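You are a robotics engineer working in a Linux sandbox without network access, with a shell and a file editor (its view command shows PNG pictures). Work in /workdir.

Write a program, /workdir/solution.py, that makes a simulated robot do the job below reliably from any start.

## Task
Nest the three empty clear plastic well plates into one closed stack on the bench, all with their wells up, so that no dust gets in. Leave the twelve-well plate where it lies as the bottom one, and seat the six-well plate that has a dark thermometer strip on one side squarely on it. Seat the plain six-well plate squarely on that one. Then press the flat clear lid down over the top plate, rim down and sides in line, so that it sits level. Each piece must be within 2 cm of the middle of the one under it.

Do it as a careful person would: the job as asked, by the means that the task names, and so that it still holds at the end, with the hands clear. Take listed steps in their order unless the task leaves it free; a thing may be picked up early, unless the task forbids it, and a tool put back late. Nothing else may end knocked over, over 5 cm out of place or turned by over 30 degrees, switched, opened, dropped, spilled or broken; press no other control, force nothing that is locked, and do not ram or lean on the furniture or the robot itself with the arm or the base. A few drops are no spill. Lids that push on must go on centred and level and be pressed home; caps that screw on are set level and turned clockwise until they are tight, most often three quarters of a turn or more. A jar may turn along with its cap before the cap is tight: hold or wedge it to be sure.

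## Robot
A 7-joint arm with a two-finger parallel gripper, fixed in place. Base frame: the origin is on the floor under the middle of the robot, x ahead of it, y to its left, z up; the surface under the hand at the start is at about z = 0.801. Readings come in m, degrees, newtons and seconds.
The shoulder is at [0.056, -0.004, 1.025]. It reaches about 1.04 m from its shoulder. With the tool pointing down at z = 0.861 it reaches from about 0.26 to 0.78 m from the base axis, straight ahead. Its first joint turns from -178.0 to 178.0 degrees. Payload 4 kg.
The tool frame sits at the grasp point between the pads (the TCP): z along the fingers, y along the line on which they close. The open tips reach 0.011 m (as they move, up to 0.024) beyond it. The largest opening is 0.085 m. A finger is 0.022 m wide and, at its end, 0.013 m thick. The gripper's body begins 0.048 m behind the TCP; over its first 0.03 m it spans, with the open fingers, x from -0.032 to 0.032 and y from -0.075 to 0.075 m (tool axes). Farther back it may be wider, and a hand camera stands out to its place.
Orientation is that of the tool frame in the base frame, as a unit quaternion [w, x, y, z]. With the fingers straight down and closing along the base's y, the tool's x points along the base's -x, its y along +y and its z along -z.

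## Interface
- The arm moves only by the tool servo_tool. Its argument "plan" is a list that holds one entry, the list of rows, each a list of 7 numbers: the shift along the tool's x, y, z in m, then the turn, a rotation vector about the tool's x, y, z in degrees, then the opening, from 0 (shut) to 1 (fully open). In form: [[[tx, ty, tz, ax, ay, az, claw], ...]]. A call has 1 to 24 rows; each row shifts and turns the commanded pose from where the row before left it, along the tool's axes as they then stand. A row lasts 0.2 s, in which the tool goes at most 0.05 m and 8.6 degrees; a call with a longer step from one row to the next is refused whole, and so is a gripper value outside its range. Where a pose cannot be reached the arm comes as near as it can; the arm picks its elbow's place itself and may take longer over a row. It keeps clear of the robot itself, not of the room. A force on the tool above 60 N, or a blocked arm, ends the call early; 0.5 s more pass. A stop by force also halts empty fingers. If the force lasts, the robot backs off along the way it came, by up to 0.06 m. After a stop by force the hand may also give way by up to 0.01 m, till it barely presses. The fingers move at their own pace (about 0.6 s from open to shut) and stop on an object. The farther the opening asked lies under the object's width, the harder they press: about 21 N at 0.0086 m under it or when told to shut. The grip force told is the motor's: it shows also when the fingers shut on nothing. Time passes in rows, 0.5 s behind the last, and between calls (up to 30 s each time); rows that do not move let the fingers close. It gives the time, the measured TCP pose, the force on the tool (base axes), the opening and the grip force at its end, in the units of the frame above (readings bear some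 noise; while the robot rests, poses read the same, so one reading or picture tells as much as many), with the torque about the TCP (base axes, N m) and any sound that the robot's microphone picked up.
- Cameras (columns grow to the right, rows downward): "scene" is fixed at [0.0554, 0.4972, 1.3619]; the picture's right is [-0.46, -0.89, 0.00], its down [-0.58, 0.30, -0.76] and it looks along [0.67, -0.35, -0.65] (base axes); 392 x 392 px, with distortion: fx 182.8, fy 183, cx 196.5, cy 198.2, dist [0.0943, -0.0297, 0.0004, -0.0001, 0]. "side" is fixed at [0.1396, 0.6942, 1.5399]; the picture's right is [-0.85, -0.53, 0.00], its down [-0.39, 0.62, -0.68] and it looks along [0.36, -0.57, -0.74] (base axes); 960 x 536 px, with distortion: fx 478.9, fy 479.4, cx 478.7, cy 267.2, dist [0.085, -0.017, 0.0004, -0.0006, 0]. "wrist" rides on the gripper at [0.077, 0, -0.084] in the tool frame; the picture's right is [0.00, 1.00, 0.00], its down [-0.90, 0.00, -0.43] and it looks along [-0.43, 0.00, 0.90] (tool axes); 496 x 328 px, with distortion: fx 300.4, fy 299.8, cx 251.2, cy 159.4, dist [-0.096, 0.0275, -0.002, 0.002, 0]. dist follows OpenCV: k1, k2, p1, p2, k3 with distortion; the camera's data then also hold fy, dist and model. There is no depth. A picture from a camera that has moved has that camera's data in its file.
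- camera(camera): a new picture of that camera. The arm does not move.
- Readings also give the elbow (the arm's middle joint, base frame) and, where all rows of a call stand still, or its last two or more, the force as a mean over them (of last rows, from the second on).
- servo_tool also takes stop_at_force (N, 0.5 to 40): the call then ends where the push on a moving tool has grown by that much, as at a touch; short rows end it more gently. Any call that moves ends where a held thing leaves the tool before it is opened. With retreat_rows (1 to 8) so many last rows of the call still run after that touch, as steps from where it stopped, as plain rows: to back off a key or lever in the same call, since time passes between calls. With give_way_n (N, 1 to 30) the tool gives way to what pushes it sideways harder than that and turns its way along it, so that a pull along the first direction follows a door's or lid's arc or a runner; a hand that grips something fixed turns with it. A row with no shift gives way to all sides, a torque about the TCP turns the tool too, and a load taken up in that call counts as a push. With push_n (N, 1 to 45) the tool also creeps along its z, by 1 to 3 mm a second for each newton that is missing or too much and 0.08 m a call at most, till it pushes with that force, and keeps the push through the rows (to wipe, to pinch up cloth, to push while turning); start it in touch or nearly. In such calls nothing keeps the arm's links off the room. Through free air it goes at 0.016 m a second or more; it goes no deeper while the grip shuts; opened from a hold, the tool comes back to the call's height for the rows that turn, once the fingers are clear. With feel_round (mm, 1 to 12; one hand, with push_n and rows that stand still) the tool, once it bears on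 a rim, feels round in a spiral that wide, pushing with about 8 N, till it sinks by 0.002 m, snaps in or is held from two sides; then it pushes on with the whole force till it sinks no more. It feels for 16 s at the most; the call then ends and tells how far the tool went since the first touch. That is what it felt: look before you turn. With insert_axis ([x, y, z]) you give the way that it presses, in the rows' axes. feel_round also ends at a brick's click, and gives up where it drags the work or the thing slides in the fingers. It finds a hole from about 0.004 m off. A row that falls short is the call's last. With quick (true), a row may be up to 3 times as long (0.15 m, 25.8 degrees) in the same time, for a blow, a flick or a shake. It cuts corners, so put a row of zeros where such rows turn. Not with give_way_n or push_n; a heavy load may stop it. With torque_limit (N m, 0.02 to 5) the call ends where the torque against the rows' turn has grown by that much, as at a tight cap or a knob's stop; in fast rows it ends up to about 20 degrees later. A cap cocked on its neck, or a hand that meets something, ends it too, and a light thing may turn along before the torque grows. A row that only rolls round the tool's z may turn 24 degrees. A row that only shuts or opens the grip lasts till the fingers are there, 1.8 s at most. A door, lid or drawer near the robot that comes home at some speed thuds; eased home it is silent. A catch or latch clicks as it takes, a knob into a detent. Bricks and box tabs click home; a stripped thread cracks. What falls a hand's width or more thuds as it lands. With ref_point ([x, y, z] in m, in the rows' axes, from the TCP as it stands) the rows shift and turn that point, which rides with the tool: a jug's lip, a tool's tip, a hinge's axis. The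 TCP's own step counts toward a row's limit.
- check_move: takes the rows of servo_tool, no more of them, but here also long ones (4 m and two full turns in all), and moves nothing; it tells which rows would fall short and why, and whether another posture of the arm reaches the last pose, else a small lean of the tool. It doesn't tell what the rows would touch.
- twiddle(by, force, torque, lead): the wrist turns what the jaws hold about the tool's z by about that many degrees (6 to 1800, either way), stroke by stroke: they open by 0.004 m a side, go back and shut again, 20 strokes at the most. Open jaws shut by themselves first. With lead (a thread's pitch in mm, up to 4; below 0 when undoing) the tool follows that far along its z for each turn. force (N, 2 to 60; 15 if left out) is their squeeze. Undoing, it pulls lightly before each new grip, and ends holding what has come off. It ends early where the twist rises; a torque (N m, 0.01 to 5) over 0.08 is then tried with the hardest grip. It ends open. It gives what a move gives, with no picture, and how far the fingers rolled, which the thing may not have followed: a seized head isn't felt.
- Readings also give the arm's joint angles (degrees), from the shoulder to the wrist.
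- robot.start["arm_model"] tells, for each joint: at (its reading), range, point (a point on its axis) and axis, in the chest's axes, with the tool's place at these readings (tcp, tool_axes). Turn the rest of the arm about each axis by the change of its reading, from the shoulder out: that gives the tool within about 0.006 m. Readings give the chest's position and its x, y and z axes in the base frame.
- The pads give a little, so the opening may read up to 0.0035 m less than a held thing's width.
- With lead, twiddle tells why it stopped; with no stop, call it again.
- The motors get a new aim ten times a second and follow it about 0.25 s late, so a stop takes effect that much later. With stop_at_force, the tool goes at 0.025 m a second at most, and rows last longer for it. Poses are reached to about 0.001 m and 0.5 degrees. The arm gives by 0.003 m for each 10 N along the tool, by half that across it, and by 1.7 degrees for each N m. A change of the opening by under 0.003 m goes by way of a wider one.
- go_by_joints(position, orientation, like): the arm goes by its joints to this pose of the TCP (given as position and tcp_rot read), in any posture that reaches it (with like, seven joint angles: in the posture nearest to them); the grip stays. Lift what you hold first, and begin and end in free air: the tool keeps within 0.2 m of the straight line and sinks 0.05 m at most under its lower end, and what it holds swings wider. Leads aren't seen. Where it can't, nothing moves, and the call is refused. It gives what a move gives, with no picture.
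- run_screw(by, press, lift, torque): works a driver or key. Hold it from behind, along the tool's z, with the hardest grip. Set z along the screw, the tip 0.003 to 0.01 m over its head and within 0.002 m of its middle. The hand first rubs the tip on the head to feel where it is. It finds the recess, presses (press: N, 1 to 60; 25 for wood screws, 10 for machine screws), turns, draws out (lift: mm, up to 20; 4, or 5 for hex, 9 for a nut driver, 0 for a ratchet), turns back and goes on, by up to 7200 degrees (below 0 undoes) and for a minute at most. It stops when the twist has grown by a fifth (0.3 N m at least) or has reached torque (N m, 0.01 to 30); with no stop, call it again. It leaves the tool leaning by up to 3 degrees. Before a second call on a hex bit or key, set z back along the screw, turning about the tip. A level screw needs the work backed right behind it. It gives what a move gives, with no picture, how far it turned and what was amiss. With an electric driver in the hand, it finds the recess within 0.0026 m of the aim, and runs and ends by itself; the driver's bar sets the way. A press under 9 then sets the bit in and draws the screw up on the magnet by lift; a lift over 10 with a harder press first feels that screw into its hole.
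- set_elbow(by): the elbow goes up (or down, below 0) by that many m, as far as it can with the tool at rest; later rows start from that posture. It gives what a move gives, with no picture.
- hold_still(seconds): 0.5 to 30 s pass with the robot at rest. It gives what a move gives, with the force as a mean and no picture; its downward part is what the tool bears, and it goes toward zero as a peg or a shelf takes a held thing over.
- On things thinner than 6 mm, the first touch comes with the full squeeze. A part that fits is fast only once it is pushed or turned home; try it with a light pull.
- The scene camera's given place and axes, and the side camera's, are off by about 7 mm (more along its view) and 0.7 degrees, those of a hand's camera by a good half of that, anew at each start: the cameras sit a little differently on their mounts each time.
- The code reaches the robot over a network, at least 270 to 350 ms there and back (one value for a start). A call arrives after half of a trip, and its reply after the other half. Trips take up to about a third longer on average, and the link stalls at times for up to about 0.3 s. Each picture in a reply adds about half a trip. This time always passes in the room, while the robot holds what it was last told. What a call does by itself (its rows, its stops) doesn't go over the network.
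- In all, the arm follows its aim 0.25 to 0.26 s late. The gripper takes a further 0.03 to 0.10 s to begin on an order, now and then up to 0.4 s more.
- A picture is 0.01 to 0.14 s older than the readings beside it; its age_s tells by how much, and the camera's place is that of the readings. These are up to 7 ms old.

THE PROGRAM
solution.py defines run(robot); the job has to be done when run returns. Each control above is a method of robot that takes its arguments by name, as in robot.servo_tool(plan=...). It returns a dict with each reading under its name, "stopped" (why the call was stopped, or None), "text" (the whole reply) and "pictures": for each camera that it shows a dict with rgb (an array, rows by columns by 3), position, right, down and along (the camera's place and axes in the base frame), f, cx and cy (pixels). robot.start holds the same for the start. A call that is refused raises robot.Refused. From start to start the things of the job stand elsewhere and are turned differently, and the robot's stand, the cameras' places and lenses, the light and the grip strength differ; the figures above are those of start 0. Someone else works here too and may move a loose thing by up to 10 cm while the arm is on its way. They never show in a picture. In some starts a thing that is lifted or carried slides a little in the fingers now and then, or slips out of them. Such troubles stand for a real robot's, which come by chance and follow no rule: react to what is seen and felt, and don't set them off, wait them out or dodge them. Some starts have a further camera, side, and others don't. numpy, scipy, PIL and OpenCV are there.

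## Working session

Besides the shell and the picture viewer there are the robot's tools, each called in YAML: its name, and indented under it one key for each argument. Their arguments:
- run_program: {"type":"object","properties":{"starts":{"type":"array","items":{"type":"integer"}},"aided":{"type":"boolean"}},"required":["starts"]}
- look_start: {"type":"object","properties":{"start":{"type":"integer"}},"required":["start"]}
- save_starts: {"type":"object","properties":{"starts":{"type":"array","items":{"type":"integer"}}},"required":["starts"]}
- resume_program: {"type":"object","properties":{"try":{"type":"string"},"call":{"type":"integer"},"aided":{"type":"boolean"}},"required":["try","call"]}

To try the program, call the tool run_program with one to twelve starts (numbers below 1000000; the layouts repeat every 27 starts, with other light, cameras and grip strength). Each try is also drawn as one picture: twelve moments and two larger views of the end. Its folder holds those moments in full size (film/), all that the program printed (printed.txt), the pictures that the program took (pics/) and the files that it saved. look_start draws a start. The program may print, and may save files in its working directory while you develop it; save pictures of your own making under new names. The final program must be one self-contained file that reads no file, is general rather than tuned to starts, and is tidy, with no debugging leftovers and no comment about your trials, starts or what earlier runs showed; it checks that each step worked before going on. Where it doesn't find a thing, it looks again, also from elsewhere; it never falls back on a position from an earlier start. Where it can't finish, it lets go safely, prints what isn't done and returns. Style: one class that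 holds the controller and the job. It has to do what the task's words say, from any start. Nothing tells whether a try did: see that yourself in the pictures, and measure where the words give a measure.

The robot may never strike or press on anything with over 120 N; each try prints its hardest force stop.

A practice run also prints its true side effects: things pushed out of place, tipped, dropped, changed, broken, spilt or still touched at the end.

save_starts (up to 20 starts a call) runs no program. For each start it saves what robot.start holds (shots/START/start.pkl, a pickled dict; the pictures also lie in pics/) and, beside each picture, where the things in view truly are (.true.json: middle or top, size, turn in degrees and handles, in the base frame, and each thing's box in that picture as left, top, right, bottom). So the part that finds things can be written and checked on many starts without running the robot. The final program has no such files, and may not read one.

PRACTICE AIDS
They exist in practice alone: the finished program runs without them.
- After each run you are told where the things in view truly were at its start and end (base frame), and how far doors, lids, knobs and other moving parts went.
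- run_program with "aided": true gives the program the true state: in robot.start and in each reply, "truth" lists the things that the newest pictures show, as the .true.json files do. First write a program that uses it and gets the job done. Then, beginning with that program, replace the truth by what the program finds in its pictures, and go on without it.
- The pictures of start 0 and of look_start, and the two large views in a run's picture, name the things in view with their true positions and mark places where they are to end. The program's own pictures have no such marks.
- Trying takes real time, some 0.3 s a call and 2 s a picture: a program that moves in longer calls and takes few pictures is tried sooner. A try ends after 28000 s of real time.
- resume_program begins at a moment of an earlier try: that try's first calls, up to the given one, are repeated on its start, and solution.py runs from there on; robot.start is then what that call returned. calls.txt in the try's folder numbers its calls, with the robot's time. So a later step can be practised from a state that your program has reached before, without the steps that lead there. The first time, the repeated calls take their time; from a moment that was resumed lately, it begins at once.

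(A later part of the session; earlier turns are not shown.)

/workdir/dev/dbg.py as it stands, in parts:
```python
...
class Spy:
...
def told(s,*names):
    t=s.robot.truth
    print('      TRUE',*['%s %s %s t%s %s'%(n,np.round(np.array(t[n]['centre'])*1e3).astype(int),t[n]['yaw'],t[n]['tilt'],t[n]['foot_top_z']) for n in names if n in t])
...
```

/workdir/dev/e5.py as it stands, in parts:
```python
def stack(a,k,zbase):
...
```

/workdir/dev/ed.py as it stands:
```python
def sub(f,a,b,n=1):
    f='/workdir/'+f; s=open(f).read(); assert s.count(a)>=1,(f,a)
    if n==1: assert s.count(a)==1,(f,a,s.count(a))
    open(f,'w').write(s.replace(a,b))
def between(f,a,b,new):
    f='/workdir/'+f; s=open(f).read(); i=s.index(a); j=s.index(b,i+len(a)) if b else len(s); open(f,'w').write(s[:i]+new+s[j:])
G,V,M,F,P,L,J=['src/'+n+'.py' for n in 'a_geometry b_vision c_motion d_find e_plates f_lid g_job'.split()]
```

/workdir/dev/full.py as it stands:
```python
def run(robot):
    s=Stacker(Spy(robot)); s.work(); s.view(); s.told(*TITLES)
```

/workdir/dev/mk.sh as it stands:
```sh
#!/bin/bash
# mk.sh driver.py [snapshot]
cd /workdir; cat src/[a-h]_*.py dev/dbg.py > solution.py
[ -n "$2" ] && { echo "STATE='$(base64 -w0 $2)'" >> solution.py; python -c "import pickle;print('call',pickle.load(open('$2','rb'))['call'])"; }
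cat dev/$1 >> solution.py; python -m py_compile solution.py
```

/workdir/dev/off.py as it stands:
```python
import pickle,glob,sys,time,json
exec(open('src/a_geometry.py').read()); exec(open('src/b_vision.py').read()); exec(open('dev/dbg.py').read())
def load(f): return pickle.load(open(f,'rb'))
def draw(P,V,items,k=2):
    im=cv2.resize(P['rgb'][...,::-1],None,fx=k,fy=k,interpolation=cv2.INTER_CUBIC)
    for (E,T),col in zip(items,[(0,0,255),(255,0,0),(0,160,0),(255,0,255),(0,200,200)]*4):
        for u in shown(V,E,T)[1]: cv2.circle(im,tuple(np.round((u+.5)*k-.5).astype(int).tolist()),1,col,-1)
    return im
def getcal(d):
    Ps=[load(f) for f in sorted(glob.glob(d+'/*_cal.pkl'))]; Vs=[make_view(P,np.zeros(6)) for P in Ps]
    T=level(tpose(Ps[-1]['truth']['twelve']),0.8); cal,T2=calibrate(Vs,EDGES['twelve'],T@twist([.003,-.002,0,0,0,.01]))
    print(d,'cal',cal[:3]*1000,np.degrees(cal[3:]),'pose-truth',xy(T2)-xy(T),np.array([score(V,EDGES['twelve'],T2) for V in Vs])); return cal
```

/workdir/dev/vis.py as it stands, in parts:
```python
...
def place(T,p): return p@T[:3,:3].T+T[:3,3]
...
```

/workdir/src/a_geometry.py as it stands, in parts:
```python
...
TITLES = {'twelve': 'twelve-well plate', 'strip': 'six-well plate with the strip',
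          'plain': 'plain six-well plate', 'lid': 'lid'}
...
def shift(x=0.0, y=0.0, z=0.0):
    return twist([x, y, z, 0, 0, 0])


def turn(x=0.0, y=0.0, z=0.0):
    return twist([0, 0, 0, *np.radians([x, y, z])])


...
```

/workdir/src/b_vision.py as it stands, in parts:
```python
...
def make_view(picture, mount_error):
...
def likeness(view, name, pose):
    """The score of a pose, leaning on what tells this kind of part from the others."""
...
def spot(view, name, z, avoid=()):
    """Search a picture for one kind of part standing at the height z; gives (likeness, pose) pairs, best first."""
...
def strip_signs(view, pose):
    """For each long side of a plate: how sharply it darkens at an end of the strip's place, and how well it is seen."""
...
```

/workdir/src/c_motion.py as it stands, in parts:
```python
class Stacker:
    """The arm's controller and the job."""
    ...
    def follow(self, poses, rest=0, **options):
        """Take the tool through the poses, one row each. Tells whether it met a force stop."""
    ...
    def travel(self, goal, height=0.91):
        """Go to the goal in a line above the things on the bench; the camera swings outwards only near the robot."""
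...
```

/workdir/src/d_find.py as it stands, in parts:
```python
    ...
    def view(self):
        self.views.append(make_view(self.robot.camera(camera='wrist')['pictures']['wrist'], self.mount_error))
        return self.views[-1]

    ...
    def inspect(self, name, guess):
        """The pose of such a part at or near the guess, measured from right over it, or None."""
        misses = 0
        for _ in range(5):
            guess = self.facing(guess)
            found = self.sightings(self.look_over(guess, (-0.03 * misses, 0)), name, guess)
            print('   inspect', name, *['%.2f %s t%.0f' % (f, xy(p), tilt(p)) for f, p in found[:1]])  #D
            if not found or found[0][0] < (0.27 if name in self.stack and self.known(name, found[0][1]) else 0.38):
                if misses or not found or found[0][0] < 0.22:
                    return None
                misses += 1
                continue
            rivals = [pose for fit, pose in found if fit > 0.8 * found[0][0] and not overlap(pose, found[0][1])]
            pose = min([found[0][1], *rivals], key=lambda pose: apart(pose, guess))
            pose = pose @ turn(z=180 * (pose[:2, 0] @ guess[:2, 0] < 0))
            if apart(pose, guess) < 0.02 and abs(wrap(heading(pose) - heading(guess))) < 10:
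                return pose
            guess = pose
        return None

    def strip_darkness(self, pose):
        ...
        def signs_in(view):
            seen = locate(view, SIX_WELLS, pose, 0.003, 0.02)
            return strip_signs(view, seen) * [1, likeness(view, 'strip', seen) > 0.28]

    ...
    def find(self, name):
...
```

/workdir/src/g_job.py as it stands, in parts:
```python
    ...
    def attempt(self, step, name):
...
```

run_program:
  starts: [18,26,22]
  aided: true

```text
start 18: the program ran to its end; ended at 330 s after 183 calls; force stops 0; side effects: none; picture: runs/039_start18/film.png
truly, at the start (base frame, m): six-well plate with thermometer strip middle [0.462, 0.402, 0.81], turned -106.0 degrees; twelve-well plate middle [0.483, 0.104, 0.81], turned 138.0 degrees; six-well plate middle [0.629, 0.156, 0.81], turned 33.0 degrees; well plate lid middle [0.686, -0.054, 0.805], turned 168.0 degrees; print head lever middle [0.5, 0.631, 0.994], turned to -0.0 degrees (shut 0.0, open 85.0); apply button middle [0.542, 0.346, 0.834], slid to -0.0 (shut 0.0, open 0.004); feed button middle [0.569, 0.319, 0.834], slid to -0.0 (shut 0.0, open 0.004); reset button middle [0.595, 0.293, 0.834], slid to -0.0 (shut 0.0, open 0.004); printer cover middle [0.644, 0.52, 1.012], turned to -0.0 degrees (shut 0.0, open 165.0)
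truly, at the end (base frame, m): six-well plate with thermometer strip middle [0.462, 0.402, 0.81], turned -106.0 degrees; twelve-well plate middle [0.483, 0.104, 0.81], turned 138.0 degrees; six-well plate middle [0.629, 0.156, 0.81], turned 33.0 degrees; well plate lid middle [0.686, -0.054, 0.805], turned 168.0 degrees; print head lever middle [0.5, 0.631, 0.994], turned to -0.0 degrees (shut 0.0, open 85.0); apply button middle [0.542, 0.346, 0.834], slid to -0.0 (shut 0.0, open 0.004); feed button middle [0.569, 0.319, 0.834], slid to -0.0 (shut 0.0, open 0.004); reset button middle [0.595, 0.293, 0.834], slid to -0.0 (shut 0.0, open 0.004); ribbon take-up knob middle [0.573, 0.661, 1.053], turned to 0.0 degrees (shut 0.0, open 360.0); printer cover middle [0.644, 0.52, 1.012], turned to -0.0 degrees (shut 0.0, open 165.0); labeller power switch middle [0.622, 0.267, 0.839], turned to 60.0 degrees (shut 0.0, open 60.0)
truly, parts that move: print head lever turns from 0 (shut) to 85 (open) degrees: -0 at the start, -0 to -0 on the way, -0 at the end; apply button slides from 0 (shut) to 4 (open) mm: -0 at the start, -0 to -0 on the way, -0 at the end; feed button slides from 0 (shut) to 4 (open) mm: -0 at the start, -0 to -0 on the way, -0 at the end; reset button slides from 0 (shut) to 4 (open) mm: -0 at the start, -0 to -0 on the way, -0 at the end; printer cover turns from 0 (shut) to 165 (open) degrees: -0 at the start, -0 to -0 on the way, -0 at the end; labeller power switch turns from 0 (shut) to 60 (open) degrees: 60 at the start, 60 to 60 on the way, 60 at the end; read button slides from 0 (shut) to 4 (open) mm: -0 at the start, -0 to -0 on the way, -0 at the end; liner rewind knob turns from 0 (shut) to 360 (open) degrees: 0 at the start, 0 to 0 on the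 way, 0 at the end
   inspect twelve 0.61 [482.6 105.1 800.  138.3] t0
   cal [ 0.33  1.89 -5.97] [-0.67 -0.18  0.06] [0.58 0.53 0.52 0.55]
   inspect strip 0.65 [630.  155.7 800.   33.4] t0
   inspect strip 0.74 [630.1 155.7 800.   33.4] t0
   strip [0.15 0.15] [0.3 0.3]
   strip [0.04 0.02] [1.1 4.3]
   strip [0.03 0.02] [2.3 4.7]
   strip [0.03 0.02] [2.3 4.7]
   inspect strip 0.67 [462.6 402.8 800.   73.8] t0
solution.py:410: RuntimeWarning: invalid value encountered in divide
  along = (band[-1] - band[0]) / norm(band[-1] - band[0])
   strip [nan nan] [nan nan]
   strip [nan nan] [nan nan]
   strip [nan nan] [nan nan]
   strip [nan nan] [nan nan]
   inspect strip 0.72 [630.1 155.7 800.   33.4] t0
   strip [nan nan] [nan nan]
   strip [nan nan] [nan nan]
   strip [nan nan] [nan nan]
   strip [nan nan] [nan nan]
   inspect strip 0.67 [462.3 402.5 800.   73.9] t0
   strip [nan nan] [nan nan]
   strip [nan nan] [nan nan]
   strip [nan nan] [nan nan]
   strip [nan nan] [nan nan]
   inspect strip 0.72 [630.  155.8 800.   33.4] t0
   strip [nan nan] [nan nan]
   strip [nan nan] [nan nan]
   strip [nan nan] [nan nan]
   strip [nan nan] [nan nan]
   inspect strip 0.59 [462.5 402.5 800.   73.9] t0
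   inspect strip 0.67 [462.4 402.3 800.   73.9] t0
   strip [nan nan] [nan nan]
   strip [nan nan] [nan nan]
   strip [nan nan] [nan nan]
   strip [nan nan] [nan nan]
Not finished, since the six-well plate with the strip was not found. Not on the stack: six-well plate with the strip, plain six-well plate, lid.
      TRUE twelve [483 104 810] 138.0 t0 [0.8, 0.82] strip [462 402 810] -106.0 t0 [0.8, 0.82] plain [629 156 810] 33.0 t0 [0.8, 0.82] lid [686 -54 805] 168.0 t0 [0.8, 0.81]

start 26: the program ran to its end; ended at 301 s after 164 calls; force stops 0; side effects: none; picture: runs/039_start26/film.png
truly, at the start (base frame, m): six-well plate with thermometer strip middle [0.493, 0.421, 0.81], turned 10.0 degrees; twelve-well plate middle [0.525, 0.009, 0.81], turned 60.0 degrees; six-well plate middle [0.66, 0.123, 0.81], turned -24.0 degrees; well plate lid middle [0.697, -0.083, 0.805], turned -4.0 degrees
truly, at the end (base frame, m): six-well plate with thermometer strip middle [0.493, 0.421, 0.81], turned 10.0 degrees; twelve-well plate middle [0.525, 0.009, 0.81], turned 60.0 degrees; six-well plate middle [0.66, 0.123, 0.81], turned -24.0 degrees; well plate lid middle [0.697, -0.083, 0.805], turned -4.0 degrees
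truly, parts that move: apply button slides from 0 (shut) to 4 (open) mm: -0 at the start, -0 to -0 on the way, -0 at the end; feed button slides from 0 (shut) to 4 (open) mm: -0 at the start, -0 to -0 on the way, -0 at the end; print head lever turns from 0 (shut) to 85 (open) degrees: -0 at the start, -0 to -0 on the way, -0 at the end; reset button slides from 0 (shut) to 4 (open) mm: -0 at the start, -0 to -0 on the way, -0 at the end; labeller power switch turns from 0 (shut) to 60 (open) degrees: 60 at the start, 60 to 60 on the way, 60 at the end; printer cover turns from 0 (shut) to 165 (open) degrees: -0 at the start, -0 to -0 on the way, -0 at the end; read button slides from 0 (shut) to 4 (open) mm: -0 at the start, -0 to -0 on the way, -0 at the end; liner rewind knob turns from 0 (shut) to 360 (open) degrees: 0 at the start, 0 to 0 on the way, 0 at the end
   inspect twelve 0.76 [530.1  12.2 800.   60.2] t0
   cal [ 3.18 -3.72 -4.09] [-0.18 -0.24  0.05] [0.58 0.47 0.69 0.63]
   inspect strip 0.66 [660.5 122.6 800.  155.8] t0
solution.py:410: RuntimeWarning: invalid value encountered in divide
  along = (band[-1] - band[0]) / norm(band[-1] - band[0])
   strip [nan nan] [nan nan]
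   strip [nan nan] [nan nan]
   strip [nan nan] [nan nan]
   strip [nan nan] [nan nan]
   inspect strip 0.84 [493.5 421.3 800.   10.1] t0
   strip [nan nan] [nan nan]
   strip [nan nan] [nan nan]
   strip [nan nan] [nan nan]
   strip [nan nan] [nan nan]
   inspect strip 0.65 [660.6 122.7 800.  155.8] t0
   strip [0.06 0.15] [3.36 0.3 ]
   strip [0.06 0.15] [3.36 0.3 ]
   strip [0.06 0.15] [3.36 0.3 ]
   strip [0.06 0.15] [3.36 0.3 ]
   inspect strip 0.82 [493.3 421.1 800.   10.1] t0
   strip [nan nan] [nan nan]
   strip [nan nan] [nan nan]
   strip [nan nan] [nan nan]
   strip [nan nan] [nan nan]
   inspect strip 0.66 [660.3 122.6 800.  155.9] t0
   strip [ nan 0.15] [nan 0.3]
   strip [ nan 0.15] [nan 0.3]
   strip [ nan 0.05] [nan 1.1]
   strip [ nan 0.05] [nan 1.1]
   inspect strip 0.82 [493.4 421.  800.   10. ] t0
   strip [nan nan] [nan nan]
   strip [nan nan] [nan nan]
   strip [nan nan] [nan nan]
   strip [nan nan] [nan nan]
   inspect strip 0.65 [660.5 122.6 800.  155.9] t0
   strip [0.08 0.04] [4.3  1.06]
   strip [0.08 0.04] [4.3  1.06]
   strip [0.08 0.04] [4.3  1.06]
   strip [0.08 0.04] [4.3  1.06]
Not finished, since the six-well plate with the strip was not found. Not on the stack: six-well plate with the strip, plain six-well plate, lid.
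      TRUE twelve [525   9 810] 60.0 t0 [0.8, 0.82] strip [493 421 810] 10.0 t0 [0.8, 0.82] plain [660 123 810] -24.0 t0 [0.8, 0.82] lid [697 -83 805] -4.0 t0 [0.8, 0.81]

start 22: the program ran to its end; ended at 318 s after 174 calls; force stops 0; side effects: none; picture: runs/039_start22/film.png
truly, at the start (base frame, m): six-well plate with thermometer strip middle [0.423, 0.364, 0.81], turned -81.0 degrees; twelve-well plate middle [0.59, 0.087, 0.81], turned -169.0 degrees; six-well plate middle [0.711, 0.176, 0.81], turned -40.0 degrees; well plate lid middle [0.745, -0.114, 0.805], turned 49.0 degrees; apply button middle [0.542, 0.346, 0.834], slid to -0.0 (shut 0.0, open 0.004); feed button middle [0.569, 0.319, 0.834], slid to -0.0 (shut 0.0, open 0.004); reset button middle [0.595, 0.293, 0.834], slid to -0.0 (shut 0.0, open 0.004); print head lever middle [0.5, 0.631, 0.994], turned to -0.0 degrees (shut 0.0, open 85.0); labeller power switch middle [0.621, 0.267, 0.839], turned to 60.0 degrees (shut 0.0, open 60.0); printer cover middle [0.644, 0.521, 1.012], turned to -0.0 degrees (shut 0.0, open 165.0)
truly, at the end (base frame, m): six-well plate with thermometer strip middle [0.423, 0.364, 0.81], turned -81.0 degrees; twelve-well plate middle [0.59, 0.087, 0.81], turned -169.0 degrees; six-well plate middle [0.711, 0.176, 0.81], turned -40.0 degrees; well plate lid middle [0.745, -0.114, 0.805], turned 49.0 degrees; reset button middle [0.595, 0.293, 0.834], slid to -0.0 (shut 0.0, open 0.004); feed button middle [0.569, 0.319, 0.834], slid to -0.0 (shut 0.0, open 0.004); labeller power switch middle [0.621, 0.267, 0.839], turned to 60.0 degrees (shut 0.0, open 60.0); apply button middle [0.542, 0.346, 0.834], slid to -0.0 (shut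 0.0, open 0.004); printer cover middle [0.644, 0.521, 1.012], turned to -0.0 degrees (shut 0.0, open 165.0); liner rewind knob middle [0.674, 0.563, 0.916], turned to 0.0 degrees (shut 0.0, open 360.0); label reel middle [0.73, 0.529, 1.012], turned -45.0 degrees; print head lever middle [0.5, 0.631, 0.994], turned to -0.0 degrees (shut 0.0, open 85.0); ribbon supply knob middle [0.64, 0.597, 1.054], turned to 0.0 degrees (shut 0.0, open 360.0)
truly, parts that move: apply button slides from 0 (shut) to 4 (open) mm: -0 at the start, -0 to -0 on the way, -0 at the end; feed button slides from 0 (shut) to 4 (open) mm: -0 at the start, -0 to -0 on the way, -0 at the end; reset button slides from 0 (shut) to 4 (open) mm: -0 at the start, -0 to -0 on the way, -0 at the end; print head lever turns from 0 (shut) to 85 (open) degrees: -0 at the start, -0 to -0 on the way, -0 at the end; labeller power switch turns from 0 (shut) to 60 (open) degrees: 60 at the start, 60 to 60 on the way, 60 at the end; printer cover turns from 0 (shut) to 165 (open) degrees: -0 at the start, -0 to -0 on the way, -0 at the end; read button slides from 0 (shut) to 4 (open) mm: -0 at the start, -0 to -0 on the way, -0 at the end; shaker power switch turns from 0 (shut) to 60 (open) degrees: -0 at the start, -0 to -0 on the way, -0 at the end
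   inspect twelve 0.66 [587.  92. 800.  11.] t0
   cal [ 4.19  0.54 -4.29] [-0.14  0.43  0.29] [0.6  0.47 0.52 0.46]
   inspect strip 0.65 [710. 176. 800. 140.] t0
   strip [0.15 0.15] [0.3 0.3]
   strip [0.14 0.15] [0.38 0.3 ]
   strip [0.01 0.05] [4.38 1.1 ]
   strip [0.02 0.05] [8.12 1.22]
   inspect strip 0.65 [422.6 364.6 800.   99. ] t0
solution.py:410: RuntimeWarning: invalid value encountered in divide
  along = (band[-1] - band[0]) / norm(band[-1] - band[0])
   strip [ nan 0.15] [nan 0.3]
   strip [ nan 0.03] [ nan 1.42]
   strip [ nan 0.02] [ nan 2.22]
   strip [ nan 0.02] [ nan 2.22]
   inspect strip 0.58 [710.  175.9 800.  140. ] t0
   strip [nan nan] [nan nan]
   strip [nan nan] [nan nan]
   strip [nan nan] [nan nan]
   strip [nan nan] [nan nan]
   inspect strip 0.66 [422.5 364.6 800.   99. ] t0
   strip [nan nan] [nan nan]
   strip [nan nan] [nan nan]
   strip [nan nan] [nan nan]
   strip [nan nan] [nan nan]
   inspect strip 0.57 [710.2 175.8 800.  140. ] t0
   strip [nan nan] [nan nan]
   strip [nan nan] [nan nan]
   strip [nan nan] [nan nan]
   strip [nan nan] [nan nan]
   inspect strip 0.64 [422.5 364.5 800.   99. ] t0
   strip [nan nan] [nan nan]
   strip [nan nan] [nan nan]
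   strip [nan nan] [nan nan]
   strip [nan nan] [nan nan]
   inspect strip 0.58 [710.3 176.  800.  140. ] t0
   strip [0.02 0.09] [8.3  0.56]
   strip [0.03 0.09] [8.38 0.56]
   strip [0.03 0.09] [8.38 0.56]
   strip [0.02 0.08] [12.01  0.66]
Not finished, since the six-well plate with the strip was not found. Not on the stack: six-well plate with the strip, plain six-well plate, lid.
      TRUE twelve [590  87 810] -169.0 t0 [0.8, 0.82] strip [423 364 810] -81.0 t0 [0.8, 0.82] plain [711 176 810] -40.0 t0 [0.8, 0.82] lid [ 745 -114  805] 49.0 t0 [0.8, 0.81]
```

```bash
cd /workdir; python - <<'E'
exec(open('dev/ed.py').read())
sub(F,"return strip_signs(view, seen) * [1, likeness(view, 'strip', seen) > 0.28]","return strip_signs(view, seen) if likeness(view, 'strip', seen) > 0.28 else np.zeros((2, 2))")
E
dev/mk.sh full.py; python dev/t17.py; python - <<'E'
import pickle,numpy as np
np.set_printoptions(suppress=True,precision=2,linewidth=170)
o=pickle.load(open('/workdir/v/strips.pk','rb'))
for r in o:
    true=(r['n'],r['side'])==('strip',-1)
    if r['sg'][1]>.6 and ((true and r['sg'][0]<.25) or (not true and r['sg'][0]>.09)): print(r['f'],r['n'],r['side'],r['sg'],r['cam'])
E
```

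```text
1314
runs/018_start0/008_v.pkl plain -1 [0.19 0.8 ] [-0.08  0.07  0.17]
runs/018_start0/010_v.pkl plain -1 [0.15 0.8 ] [-0.11  0.1   0.17]
runs/021_start2/009_v.pkl strip 1 [0.12 0.8 ] [ 0.08 -0.07  0.17]
runs/033_start2/009_v.pkl strip 1 [0.11 0.8 ] [ 0.08 -0.07  0.17]
runs/038_start19/001_v.pkl plain 1 [0.16 2.  ] [-0.13  0.17  0.17]
runs/038_start19/014_v.pkl plain 1 [0.22 2.  ] [-0.13  0.17  0.19]
runs/038_start22/014_v.pkl plain -1 [0.21 2.  ] [-0.11 -0.19  0.18]
runs/038_start24/008_v.pkl plain -1 [0.14 0.8 ] [-0.08  0.07  0.18]
runs/039_start22/014_v.pkl plain -1 [0.19 2.  ] [-0.11 -0.19  0.18]
```

run_program:
  starts: [18,26,22]
  aided: true

```text
start 18: the program ran to its end; ended at 362 s after 194 calls; force stops 0; side effects: none; picture: runs/040_start18/film.png
truly, at the start (base frame, m): six-well plate with thermometer strip middle [0.462, 0.402, 0.81], turned -106.0 degrees; twelve-well plate middle [0.483, 0.104, 0.81], turned 138.0 degrees; six-well plate middle [0.629, 0.156, 0.81], turned 33.0 degrees; well plate lid middle [0.686, -0.054, 0.805], turned 168.0 degrees; print head lever middle [0.5, 0.631, 0.994], turned to -0.0 degrees (shut 0.0, open 85.0); apply button middle [0.542, 0.346, 0.834], slid to -0.0 (shut 0.0, open 0.004); feed button middle [0.569, 0.319, 0.834], slid to -0.0 (shut 0.0, open 0.004); reset button middle [0.595, 0.293, 0.834], slid to -0.0 (shut 0.0, open 0.004); printer cover middle [0.644, 0.52, 1.012], turned to -0.0 degrees (shut 0.0, open 165.0)
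truly, at the end (base frame, m): six-well plate with thermometer strip middle [0.482, 0.103, 0.828], turned -42.0 degrees; twelve-well plate middle [0.483, 0.103, 0.81], turned 138.0 degrees; six-well plate middle [0.482, 0.103, 0.846], turned 138.0 degrees; well plate lid middle [0.482, 0.104, 0.854], turned -42.0 degrees; labeller power switch middle [0.622, 0.267, 0.839], turned to 60.0 degrees (shut 0.0, open 60.0); reset button middle [0.595, 0.293, 0.834], slid to -0.0 (shut 0.0, open 0.004); feed button middle [0.569, 0.319, 0.834], slid to -0.0 (shut 0.0, open 0.004); apply button middle [0.542, 0.346, 0.834], slid to -0.0 (shut 0.0, open 0.004); printer cover middle [0.644, 0.52, 1.012], turned to -0.0 degrees (shut 0.0, open 165.0)
truly, parts that move: print head lever turns from 0 (shut) to 85 (open) degrees: -0 at the start, -0 to -0 on the way, -0 at the end; apply button slides from 0 (shut) to 4 (open) mm: -0 at the start, -0 to -0 on the way, -0 at the end; feed button slides from 0 (shut) to 4 (open) mm: -0 at the start, -0 to -0 on the way, -0 at the end; reset button slides from 0 (shut) to 4 (open) mm: -0 at the start, -0 to -0 on the way, -0 at the end; printer cover turns from 0 (shut) to 165 (open) degrees: -0 at the start, -0 to -0 on the way, -0 at the end; labeller power switch turns from 0 (shut) to 60 (open) degrees: 60 at the start, 60 to 60 on the way, 60 at the end; read button slides from 0 (shut) to 4 (open) mm: -0 at the start, -0 to -0 on the way, -0 at the end; liner rewind knob turns from 0 (shut) to 360 (open) degrees: 0 at the start, 0 to 0 on the way, 0 at the end
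   inspect twelve 0.61 [482.6 105.2 800.  138.3] t0
   cal [ 0.42  1.98 -5.98] [-0.65 -0.2   0.09] [0.57 0.53 0.52 0.57]
   inspect strip 0.66 [630.1 155.6 800.   33.4] t0
   inspect strip 0.73 [630.  155.8 800.   33.3] t0
   strip [0.15 0.15] [0.3 0.3]
   strip [0.05 0.01] [1.1 4.3]
   strip [0.02 0.01] [2.23 4.7 ]
   strip [0.02 0.01] [2.23 4.7 ]
   inspect strip 0.69 [462.5 402.6 800.   73.8] t0
   strip [0.15 0.15] [0.3 0.3]
   strip [0.07 0.38] [1.1 4.3]
   strip [0.07 0.38] [1.1 4.3]
   strip [0.07 0.38] [1.1 4.3]
   pinch 29.30
   grasp 0.72 [  0.59   0.09 -29.4   -0.08   0.    -0.07]
   inspect twelve 0.41 [483.5 104.1 800.  138.2] t0
   grasp 0.63 [  0.62   0.17 -29.29   0.01   0.01  -0.05]
  184 press    [-3.5 -5.1  0.2  0.   0.   0.3] F [0.1 1.  4.1] M [ 0.07 -0.19  0.01] w 12.3 
   misfit 0.39 0.53 [-0.12  0.12  0.2   0.2   0.06  0.11]
== stacked strip 193.3
   inspect plain 0.74 [629.9 155.8 800.   33.3] t0
   pinch 29.50
   grasp 0.73 [  0.36   0.1  -29.68  -0.05  -0.06  -0.1 ]
   inspect strip 0.32 [487.1 103.4 818.  138.3] t0
   grasp 0.56 [  0.44   0.14 -29.56  -0.05  -0.1   -0.09]
  235 press    [ 4.6  3.2  0.2  0.3 -0.1  0.1] F [0.2 1.1 4.1] M [ 0.05 -0.1   0.04] w 12.3 
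   misfit 0.30 0.53 [-0.09  0.11  0.14  0.01  0.06  0.16]
== stacked plain 243.9
   inspect lid 0.70 [686.5 -53.2 800.  167.6] t0
   tips 2.7 2.0 F 17.3 w 86.0
   inspect plain 0.48 [487.9 104.2 836.  138.4] t0
   grasp 0.36 [  1.06   0.26 -15.63   0.9    0.39  -0.34]
  302 on       [-1.6 -1.6 -0.5  0.2 -0.1  0. ] F [ 0.3 -0.3  2.1] M [-0.03 -0.04  0.  ] w 86.0 
  308 rolled   [-0.2  1.5  0.8 -0.4  0.1 -0.1] F [-0.6 -0.4  0.7] M [ 0.03  0.   -0.02] w 85.2 
      TRUE lid [502 111 860] -43.0 t8 [0.846, 0.874] plain [486 102 846] 138.0 t0 [0.836, 0.857]
   inspect plain 0.50 [486.4 102.5 836.  138. ] t0
   inspect plain 0.44 [482.4 103.6 836.  137.9] t0
   proud 1.9 
   proud 1.6 
      TRUE lid [482 104 854] -42.0 t0 [0.849, 0.859] plain [482 103 846] 138.0 t0 [0.836, 0.857]
== stacked lid 357.3
The stack is closed.
      TRUE twelve [483 103 810] 138.0 t0 [0.8, 0.82] strip [482 103 828] -42.0 t0 [0.818, 0.838] plain [482 103 846] 138.0 t0 [0.836, 0.857] lid [482 104 854] -42.0 t0 [0.849, 0.859]

start 26: the program ran to its end; ended at 394 s after 211 calls; force stops 0; side effects: none; picture: runs/040_start26/film.png
truly, at the start (base frame, m): six-well plate with thermometer strip middle [0.493, 0.421, 0.81], turned 10.0 degrees; twelve-well plate middle [0.525, 0.009, 0.81], turned 60.0 degrees; six-well plate middle [0.66, 0.123, 0.81], turned -24.0 degrees; well plate lid middle [0.697, -0.083, 0.805], turned -4.0 degrees
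truly, at the end (base frame, m): six-well plate with thermometer strip middle [0.531, 0.013, 0.828], turned -120.0 degrees; twelve-well plate middle [0.531, 0.013, 0.81], turned 60.0 degrees; six-well plate middle [0.531, 0.013, 0.846], turned -120.0 degrees; well plate lid middle [0.532, 0.014, 0.854], turned -120.0 degrees; labeller power switch middle [0.657, 0.231, 0.839], turned to 60.0 degrees (shut 0.0, open 60.0); reset button middle [0.631, 0.258, 0.834], slid to -0.0 (shut 0.0, open 0.004); feed button middle [0.604, 0.284, 0.834], slid to -0.0 (shut 0.0, open 0.004); apply button middle [0.578, 0.311, 0.834], slid to -0.0 (shut 0.0, open 0.004)
truly, parts that move: apply button slides from 0 (shut) to 4 (open) mm: -0 at the start, -0 to -0 on the way, -0 at the end; feed button slides from 0 (shut) to 4 (open) mm: -0 at the start, -0 to -0 on the way, -0 at the end; print head lever turns from 0 (shut) to 85 (open) degrees: -0 at the start, -0 to -0 on the way, -0 at the end; reset button slides from 0 (shut) to 4 (open) mm: -0 at the start, -0 to -0 on the way, -0 at the end; labeller power switch turns from 0 (shut) to 60 (open) degrees: 60 at the start, 60 to 60 on the way, 60 at the end; printer cover turns from 0 (shut) to 165 (open) degrees: -0 at the start, -0 to -0 on the way, -0 at the end; read button slides from 0 (shut) to 4 (open) mm: -0 at the start, -0 to -0 on the way, -0 at the end; liner rewind knob turns from 0 (shut) to 360 (open) degrees: 0 at the start, 0 to 0 on the way, 0 at the end
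d thing left the tool; the commanded pose is now the measured one.
   at 153.9 [568.9 102.5 909.2 -24.1] 0.0
      TRUE strip [526  11 828] -120.0 t0 [0.818, 0.838] plain [655 117 810] -22.0 t0 [0.8, 0.82] lid [697 -83 805] -4.0 t0 [0.8, 0.81]
   inspect plain 0.52 [655.4 117.1 800.  158. ] t0
   inspect plain 0.65 [655.3 117.1 800.  158. ] t0
   pinch 31.09
   grasp 0.74 [  0.65   0.33 -31.38   0.12   0.01  -0.06]
Trying again: the move was stopped: stopped in row 11: the held thing left the tool; the commanded pose is now the measured one.
   at 185.1 [538.5  52.5 910.4 -79.7] 0.0001
      TRUE strip [526  11 828] -120.0 t0 [0.818, 0.838] plain [534  57 848] -69.0 t3 [0.834, 0.862] lid [697 -83 805] -4.0 t0 [0.8, 0.81]
   inspect plain 0.60 [534.5  56.9 838.  111. ] t3
   inspect plain 0.68 [534.2  56.9 837.9 -69. ] t3
   pinch 31.60
   grasp 0.66 [  1.15   0.18 -31.88  -0.6   -0.38  -0.06]
   inspect strip 0.43 [526.1  11.1 818.   60.1] t0
   grasp 0.54 [  1.16   0.22 -31.91  -0.58  -0.38  -0.09]
  228 press    [-5.  -3.7 -0.   0.1  0.4 -0.2] F [0.7 0.3 3.9] M [-0.09  0.    0.05] w 12.6 
   misfit 0.32 0.63 [ 0.06  0.04  0.24 -0.01 -0.02  0.06]
== stacked plain 237.1
   inspect lid 0.73 [697.7 -83.  800.  175.8] t0
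   tips 5.0 5.4 F 25.3 w 85.9
Trying again: the lid did not come up with the fingers.
   at 282.6 [696.8 -90.9 840.   -4. ] 0.085
      TRUE strip [526  14 828] -120.0 t0 [0.818, 0.838] plain [526  14 846] -120.0 t0 [0.836, 0.857] lid [ 682 -165  805] -11.0 t0 [0.8, 0.81]
   inspect lid 0.64 [ 682.5 -164.8  800.   168.5] t0
   inspect lid 0.70 [ 682.7 -164.9  800.   168.5] t0
   tips 2.6 2.5 F 10.5 w 86.0
   inspect plain 0.52 [526.5  13.2 836.   59.9] t0
   grasp 0.70 [  1.06   0.44 -15.97  -1.14   0.24   0.06]
  332 on       [-0.9 -0.2 -0.2 -0.2 -0.   0.1] F [ 0.2 -0.2  2.1] M [-0.02  0.07  0.02] w 86.0 
  338 rolled   [-0.   1.2  2.   0.4  0.3 -0.3] F [0.8 2.  4. ] M [ 0.29 -0.03 -0.02] w 85.5 
      TRUE lid [514  18 861] -119.0 t7 [0.847, 0.874] plain [527  14 846] -120.0 t0 [0.836, 0.857]
   inspect plain 0.52 [528.   13.2 836.   59.9] t0
   inspect plain 0.48 [531.3  12.8 836.   60. ] t0
   proud 1.9 
   proud 1.6 
      TRUE lid [532  14 854] -120.0 t0 [0.849, 0.859] plain [531  13 846] -120.0 t0 [0.836, 0.857]
== stacked lid 389.5
The stack is closed.
      TRUE twelve [531  13 810] 60.0 t0 [0.8, 0.82] strip [531  13 828] -120.0 t0 [0.818, 0.838] plain [531  13 846] -120.0 t0 [0.836, 0.857] lid [532  14 854] -120.0 t0 [0.849, 0.859]

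start 22: the program ran to its end; ended at 297 s after 160 calls; force stops 0; side effects: none; picture: runs/040_start22/film.png
truly, at the start (base frame, m): six-well plate with thermometer strip middle [0.423, 0.364, 0.81], turned -81.0 degrees; twelve-well plate middle [0.59, 0.087, 0.81], turned -169.0 degrees; six-well plate middle [0.711, 0.176, 0.81], turned -40.0 degrees; well plate lid middle [0.745, -0.114, 0.805], turned 49.0 degrees; apply button middle [0.542, 0.346, 0.834], slid to -0.0 (shut 0.0, open 0.004); feed button middle [0.569, 0.319, 0.834], slid to -0.0 (shut 0.0, open 0.004); reset button middle [0.595, 0.293, 0.834], slid to -0.0 (shut 0.0, open 0.004); print head lever middle [0.5, 0.631, 0.994], turned to -0.0 degrees (shut 0.0, open 85.0); labeller power switch middle [0.621, 0.267, 0.839], turned to 60.0 degrees (shut 0.0, open 60.0); printer cover middle [0.644, 0.521, 1.012], turned to -0.0 degrees (shut 0.0, open 165.0)
truly, at the end (base frame, m): six-well plate with thermometer strip middle [0.591, 0.085, 0.828], turned -169.0 degrees; twelve-well plate middle [0.591, 0.085, 0.81], turned -169.0 degrees; six-well plate middle [0.591, 0.085, 0.846], turned -169.0 degrees; well plate lid middle [0.591, 0.085, 0.854], turned -169.0 degrees; labeller power switch middle [0.621, 0.267, 0.839], turned to 60.0 degrees (shut 0.0, open 60.0); reset button middle [0.595, 0.293, 0.834], slid to -0.0 (shut 0.0, open 0.004); feed button middle [0.569, 0.319, 0.834], slid to -0.0 (shut 0.0, open 0.004); apply button middle [0.542, 0.346, 0.834], slid to -0.0 (shut 0.0, open 0.004)
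truly, parts that move: apply button slides from 0 (shut) to 4 (open) mm: -0 at the start, -0 to -0 on the way, -0 at the end; feed button slides from 0 (shut) to 4 (open) mm: -0 at the start, -0 to -0 on the way, -0 at the end; reset button slides from 0 (shut) to 4 (open) mm: -0 at the start, -0 to -0 on the way, -0 at the end; print head lever turns from 0 (shut) to 85 (open) degrees: -0 at the start, -0 to -0 on the way, -0 at the end; labeller power switch turns from 0 (shut) to 60 (open) degrees: 60 at the start, 60 to 60 on the way, 60 at the end; printer cover turns from 0 (shut) to 165 (open) degrees: -0 at the start, -0 to -0 on the way, -0 at the end; read button slides from 0 (shut) to 4 (open) mm: -0 at the start, -0 to -0 on the way, -0 at the end; shaker power switch turns from 0 (shut) to 60 (open) degrees: -0 at the start, -0 to -0 on the way, -0 at the end
   inspect twelve 0.66 [586.9  92.  800.   11. ] t0
   cal [ 4.28  0.77 -4.26] [-0.07  0.41  0.34] [0.59 0.47 0.51 0.47]
   inspect strip 0.64 [710.1 176.  800.  140. ] t0
   strip [0.15 0.15] [0.3 0.3]
   strip [0.14 0.15] [0.38 0.3 ]
   strip [0.01 0.04] [4.29 1.1 ]
   strip [0.01 0.04] [8.03 1.22]
   inspect strip 0.66 [422.7 364.8 800.   99. ] t0
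   strip [0.15 0.15] [0.3 0.3]
   strip [0.33 0.04] [1.1  1.21]
   strip [0.33 0.04] [1.1  1.21]
   strip [0.33 0.04] [1.1  1.21]
   pinch 31.40
   grasp 0.61 [ -0.31  -0.39 -31.39  -0.14  -0.14  -0.12]
   inspect twelve 0.46 [588.9  86.7 800.   10.8] t0
   grasp 0.64 [ -0.31  -0.24 -31.32  -0.    -0.25  -0.04]
  115 press    [-5.8 -4.6  0.2 -0.  -0.2 -0.2] F [ 0.3 -0.3  3.7] M [-0.06 -0.25 -0.02] w 11.9 
   misfit 0.44 0.63 [ 0.    0.1   0.26  0.39 -0.08  0.04]
== stacked strip 123.4
   inspect plain 0.59 [709.9 176.1 800.  139.9] t0
   pinch 30.60
   grasp 0.76 [ -0.29  -0.37 -30.82  -0.06  -0.45  -0.14]
   inspect strip 0.43 [588.7  87.5 818.   10.6] t0
   grasp 0.61 [ -0.2   -0.25 -30.74  -0.03  -0.62  -0.06]
  166 press    [ 4.3  5.   0.3  0.1 -0.3 -0.2] F [ 0.3 -0.3  4.3] M [ 0.04 -0.12 -0.05] w 12.2 
   misfit 0.34 0.57 [-0.16 -0.05  0.32  0.26  0.01 -0.04]
== stacked plain 175.0
   inspect lid 0.66 [ 743.8 -113.6  800.    49.3] t0
   tips 2.1 2.1 F 10.4 w 86.1
   inspect plain 0.41 [586.   85.4 836.   10.4] t0
   grasp 0.52 [  1.53  -0.18 -15.41  -1.48  -0.     0.36]
  238 on       [0.  0.8 0.1 0.3 0.1 0.1] F [-0.2  0.1  1.8] M [ 0.    0.07 -0.  ] w 86.1 
  244 rolled   [-0.4 -0.3  2.6  0.5  0.  -0.2] F [0.9 2.1 5.4] M [ 0.26 -0.04 -0.04] w 84.9 
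      TRUE lid [579  96 861] -169.0 t7 [0.847, 0.874] plain [587  85 846] -169.0 t0 [0.836, 0.857]
   inspect plain 0.44 [586.7  85.1 836.   10.5] t0
   inspect plain 0.49 [588.8  85.3 836.   10.5] t0
   proud 2.1 
   proud 1.8 
      TRUE lid [591  85 854] -169.0 t0 [0.849, 0.859] plain [591  85 846] -169.0 t0 [0.836, 0.857]
== stacked lid 292.8
The stack is closed.
      TRUE twelve [591  85 810] -169.0 t0 [0.8, 0.82] strip [591  85 828] -169.0 t0 [0.818, 0.838] plain [591  85 846] -169.0 t0 [0.836, 0.857] lid [591  85 854] -169.0 t0 [0.849, 0.859]
```

```bash
cd /workdir; cat > dev/t18.py <<'E'
exec(open('dev/off.py').read())
import re
res={'twelve':[],'strip':[]}
for d in sorted(glob.glob('runs/03[3-9]*')+glob.glob('runs/04*')):
    try: line=[l for l in open(d+'/printed.txt') if l.startswith('   cal')][-1]
    except Exception: continue
    v=[float(x) for x in re.findall(r'-?\d+\.\d*',line)]; cal=np.r_[np.array(v[:3])/1e3,np.radians(v[3:6])]; k=0
    for f in sorted(glob.glob(d+'/0??_v.pkl')):
        P=load(f)
        if .009<P['w']<.017 and P['tcp'][2]<.835 and k<2:
            k+=1; V=make_view(P,cal)
            for n in res:
                s=spot(V,n,P['tcp'][2]-.085); res[n].append(s[0][0] if s else 0)
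for n in res: print(n,len(res[n]),np.sort(res[n])[::-1][:20])
E
python dev/t18.py
```

```text
twelve 42 [0.12 0.11 0.11 0.11 0.1  0.1  0.1  0.09 0.09 0.09 0.09 0.08 0.08 0.08 0.08 0.08 0.08 0.08 0.08 0.08]
strip 42 [0.12 0.11 0.1  0.09 0.09 0.09 0.09 0.08 0.08 0.08 0.08 0.08 0.08 0.08 0.07 0.07 0.07 0.07 0.07 0.07]
```

```bash
cd /workdir; python - <<'E'
exec(open('dev/ed.py').read())
sub(F,"(0.27 if name in self.stack","(0.22 if name in self.stack")
sub(F,"if misses or not found or found[0][0] < 0.22:","if misses or not found or found[0][0] < 0.18:")
E
cat > dev/g8.py <<'E'
def run(robot):
    s=Stacker(Spy(robot)); s.attempt(s.calibrate,'twelve')
    rng=np.random.default_rng(int(robot.start['joint angles'][0]*10)%1000+int(s.place['twelve'][0,3]*1e3))
    orig=s.seat_plate
    for name in ('strip','plain'):
        left=[2]
        def seat():
            if left[0]:
                left[0]-=1
                top=s.find(s.stack[-1]); home=s.place[name]; d=(top[:2,3]-home[:2,3]); 
                if norm(d)<.13: d=top[:2,3]-np.array([.6,.2])
                d=-d/norm(d)*rng.uniform(.055,.085)
                goal=shift(*d,.06)@top@turn(z=rng.uniform(-50,50)); goal[2,3]=.88
                s.travel(goal@inv(s.grasp)); s.opening=.03; s.follow([],rest=3); s.opening=0.0; s.follow([],rest=3)
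                print('STAGED DROP')
                raise RuntimeError('dropped')
            orig()
        s.seat_plate=seat
        try: s.attempt(s.add_plate,name)
        except LookupError as e: print('GAVE UP',e); break
        s.stack.append(name); s.upset=None; print('== stacked',name,s.now['time'])
    s.view(); s.told(*TITLES)
E
dev/mk.sh g8.py
```

```text
(no output)
```

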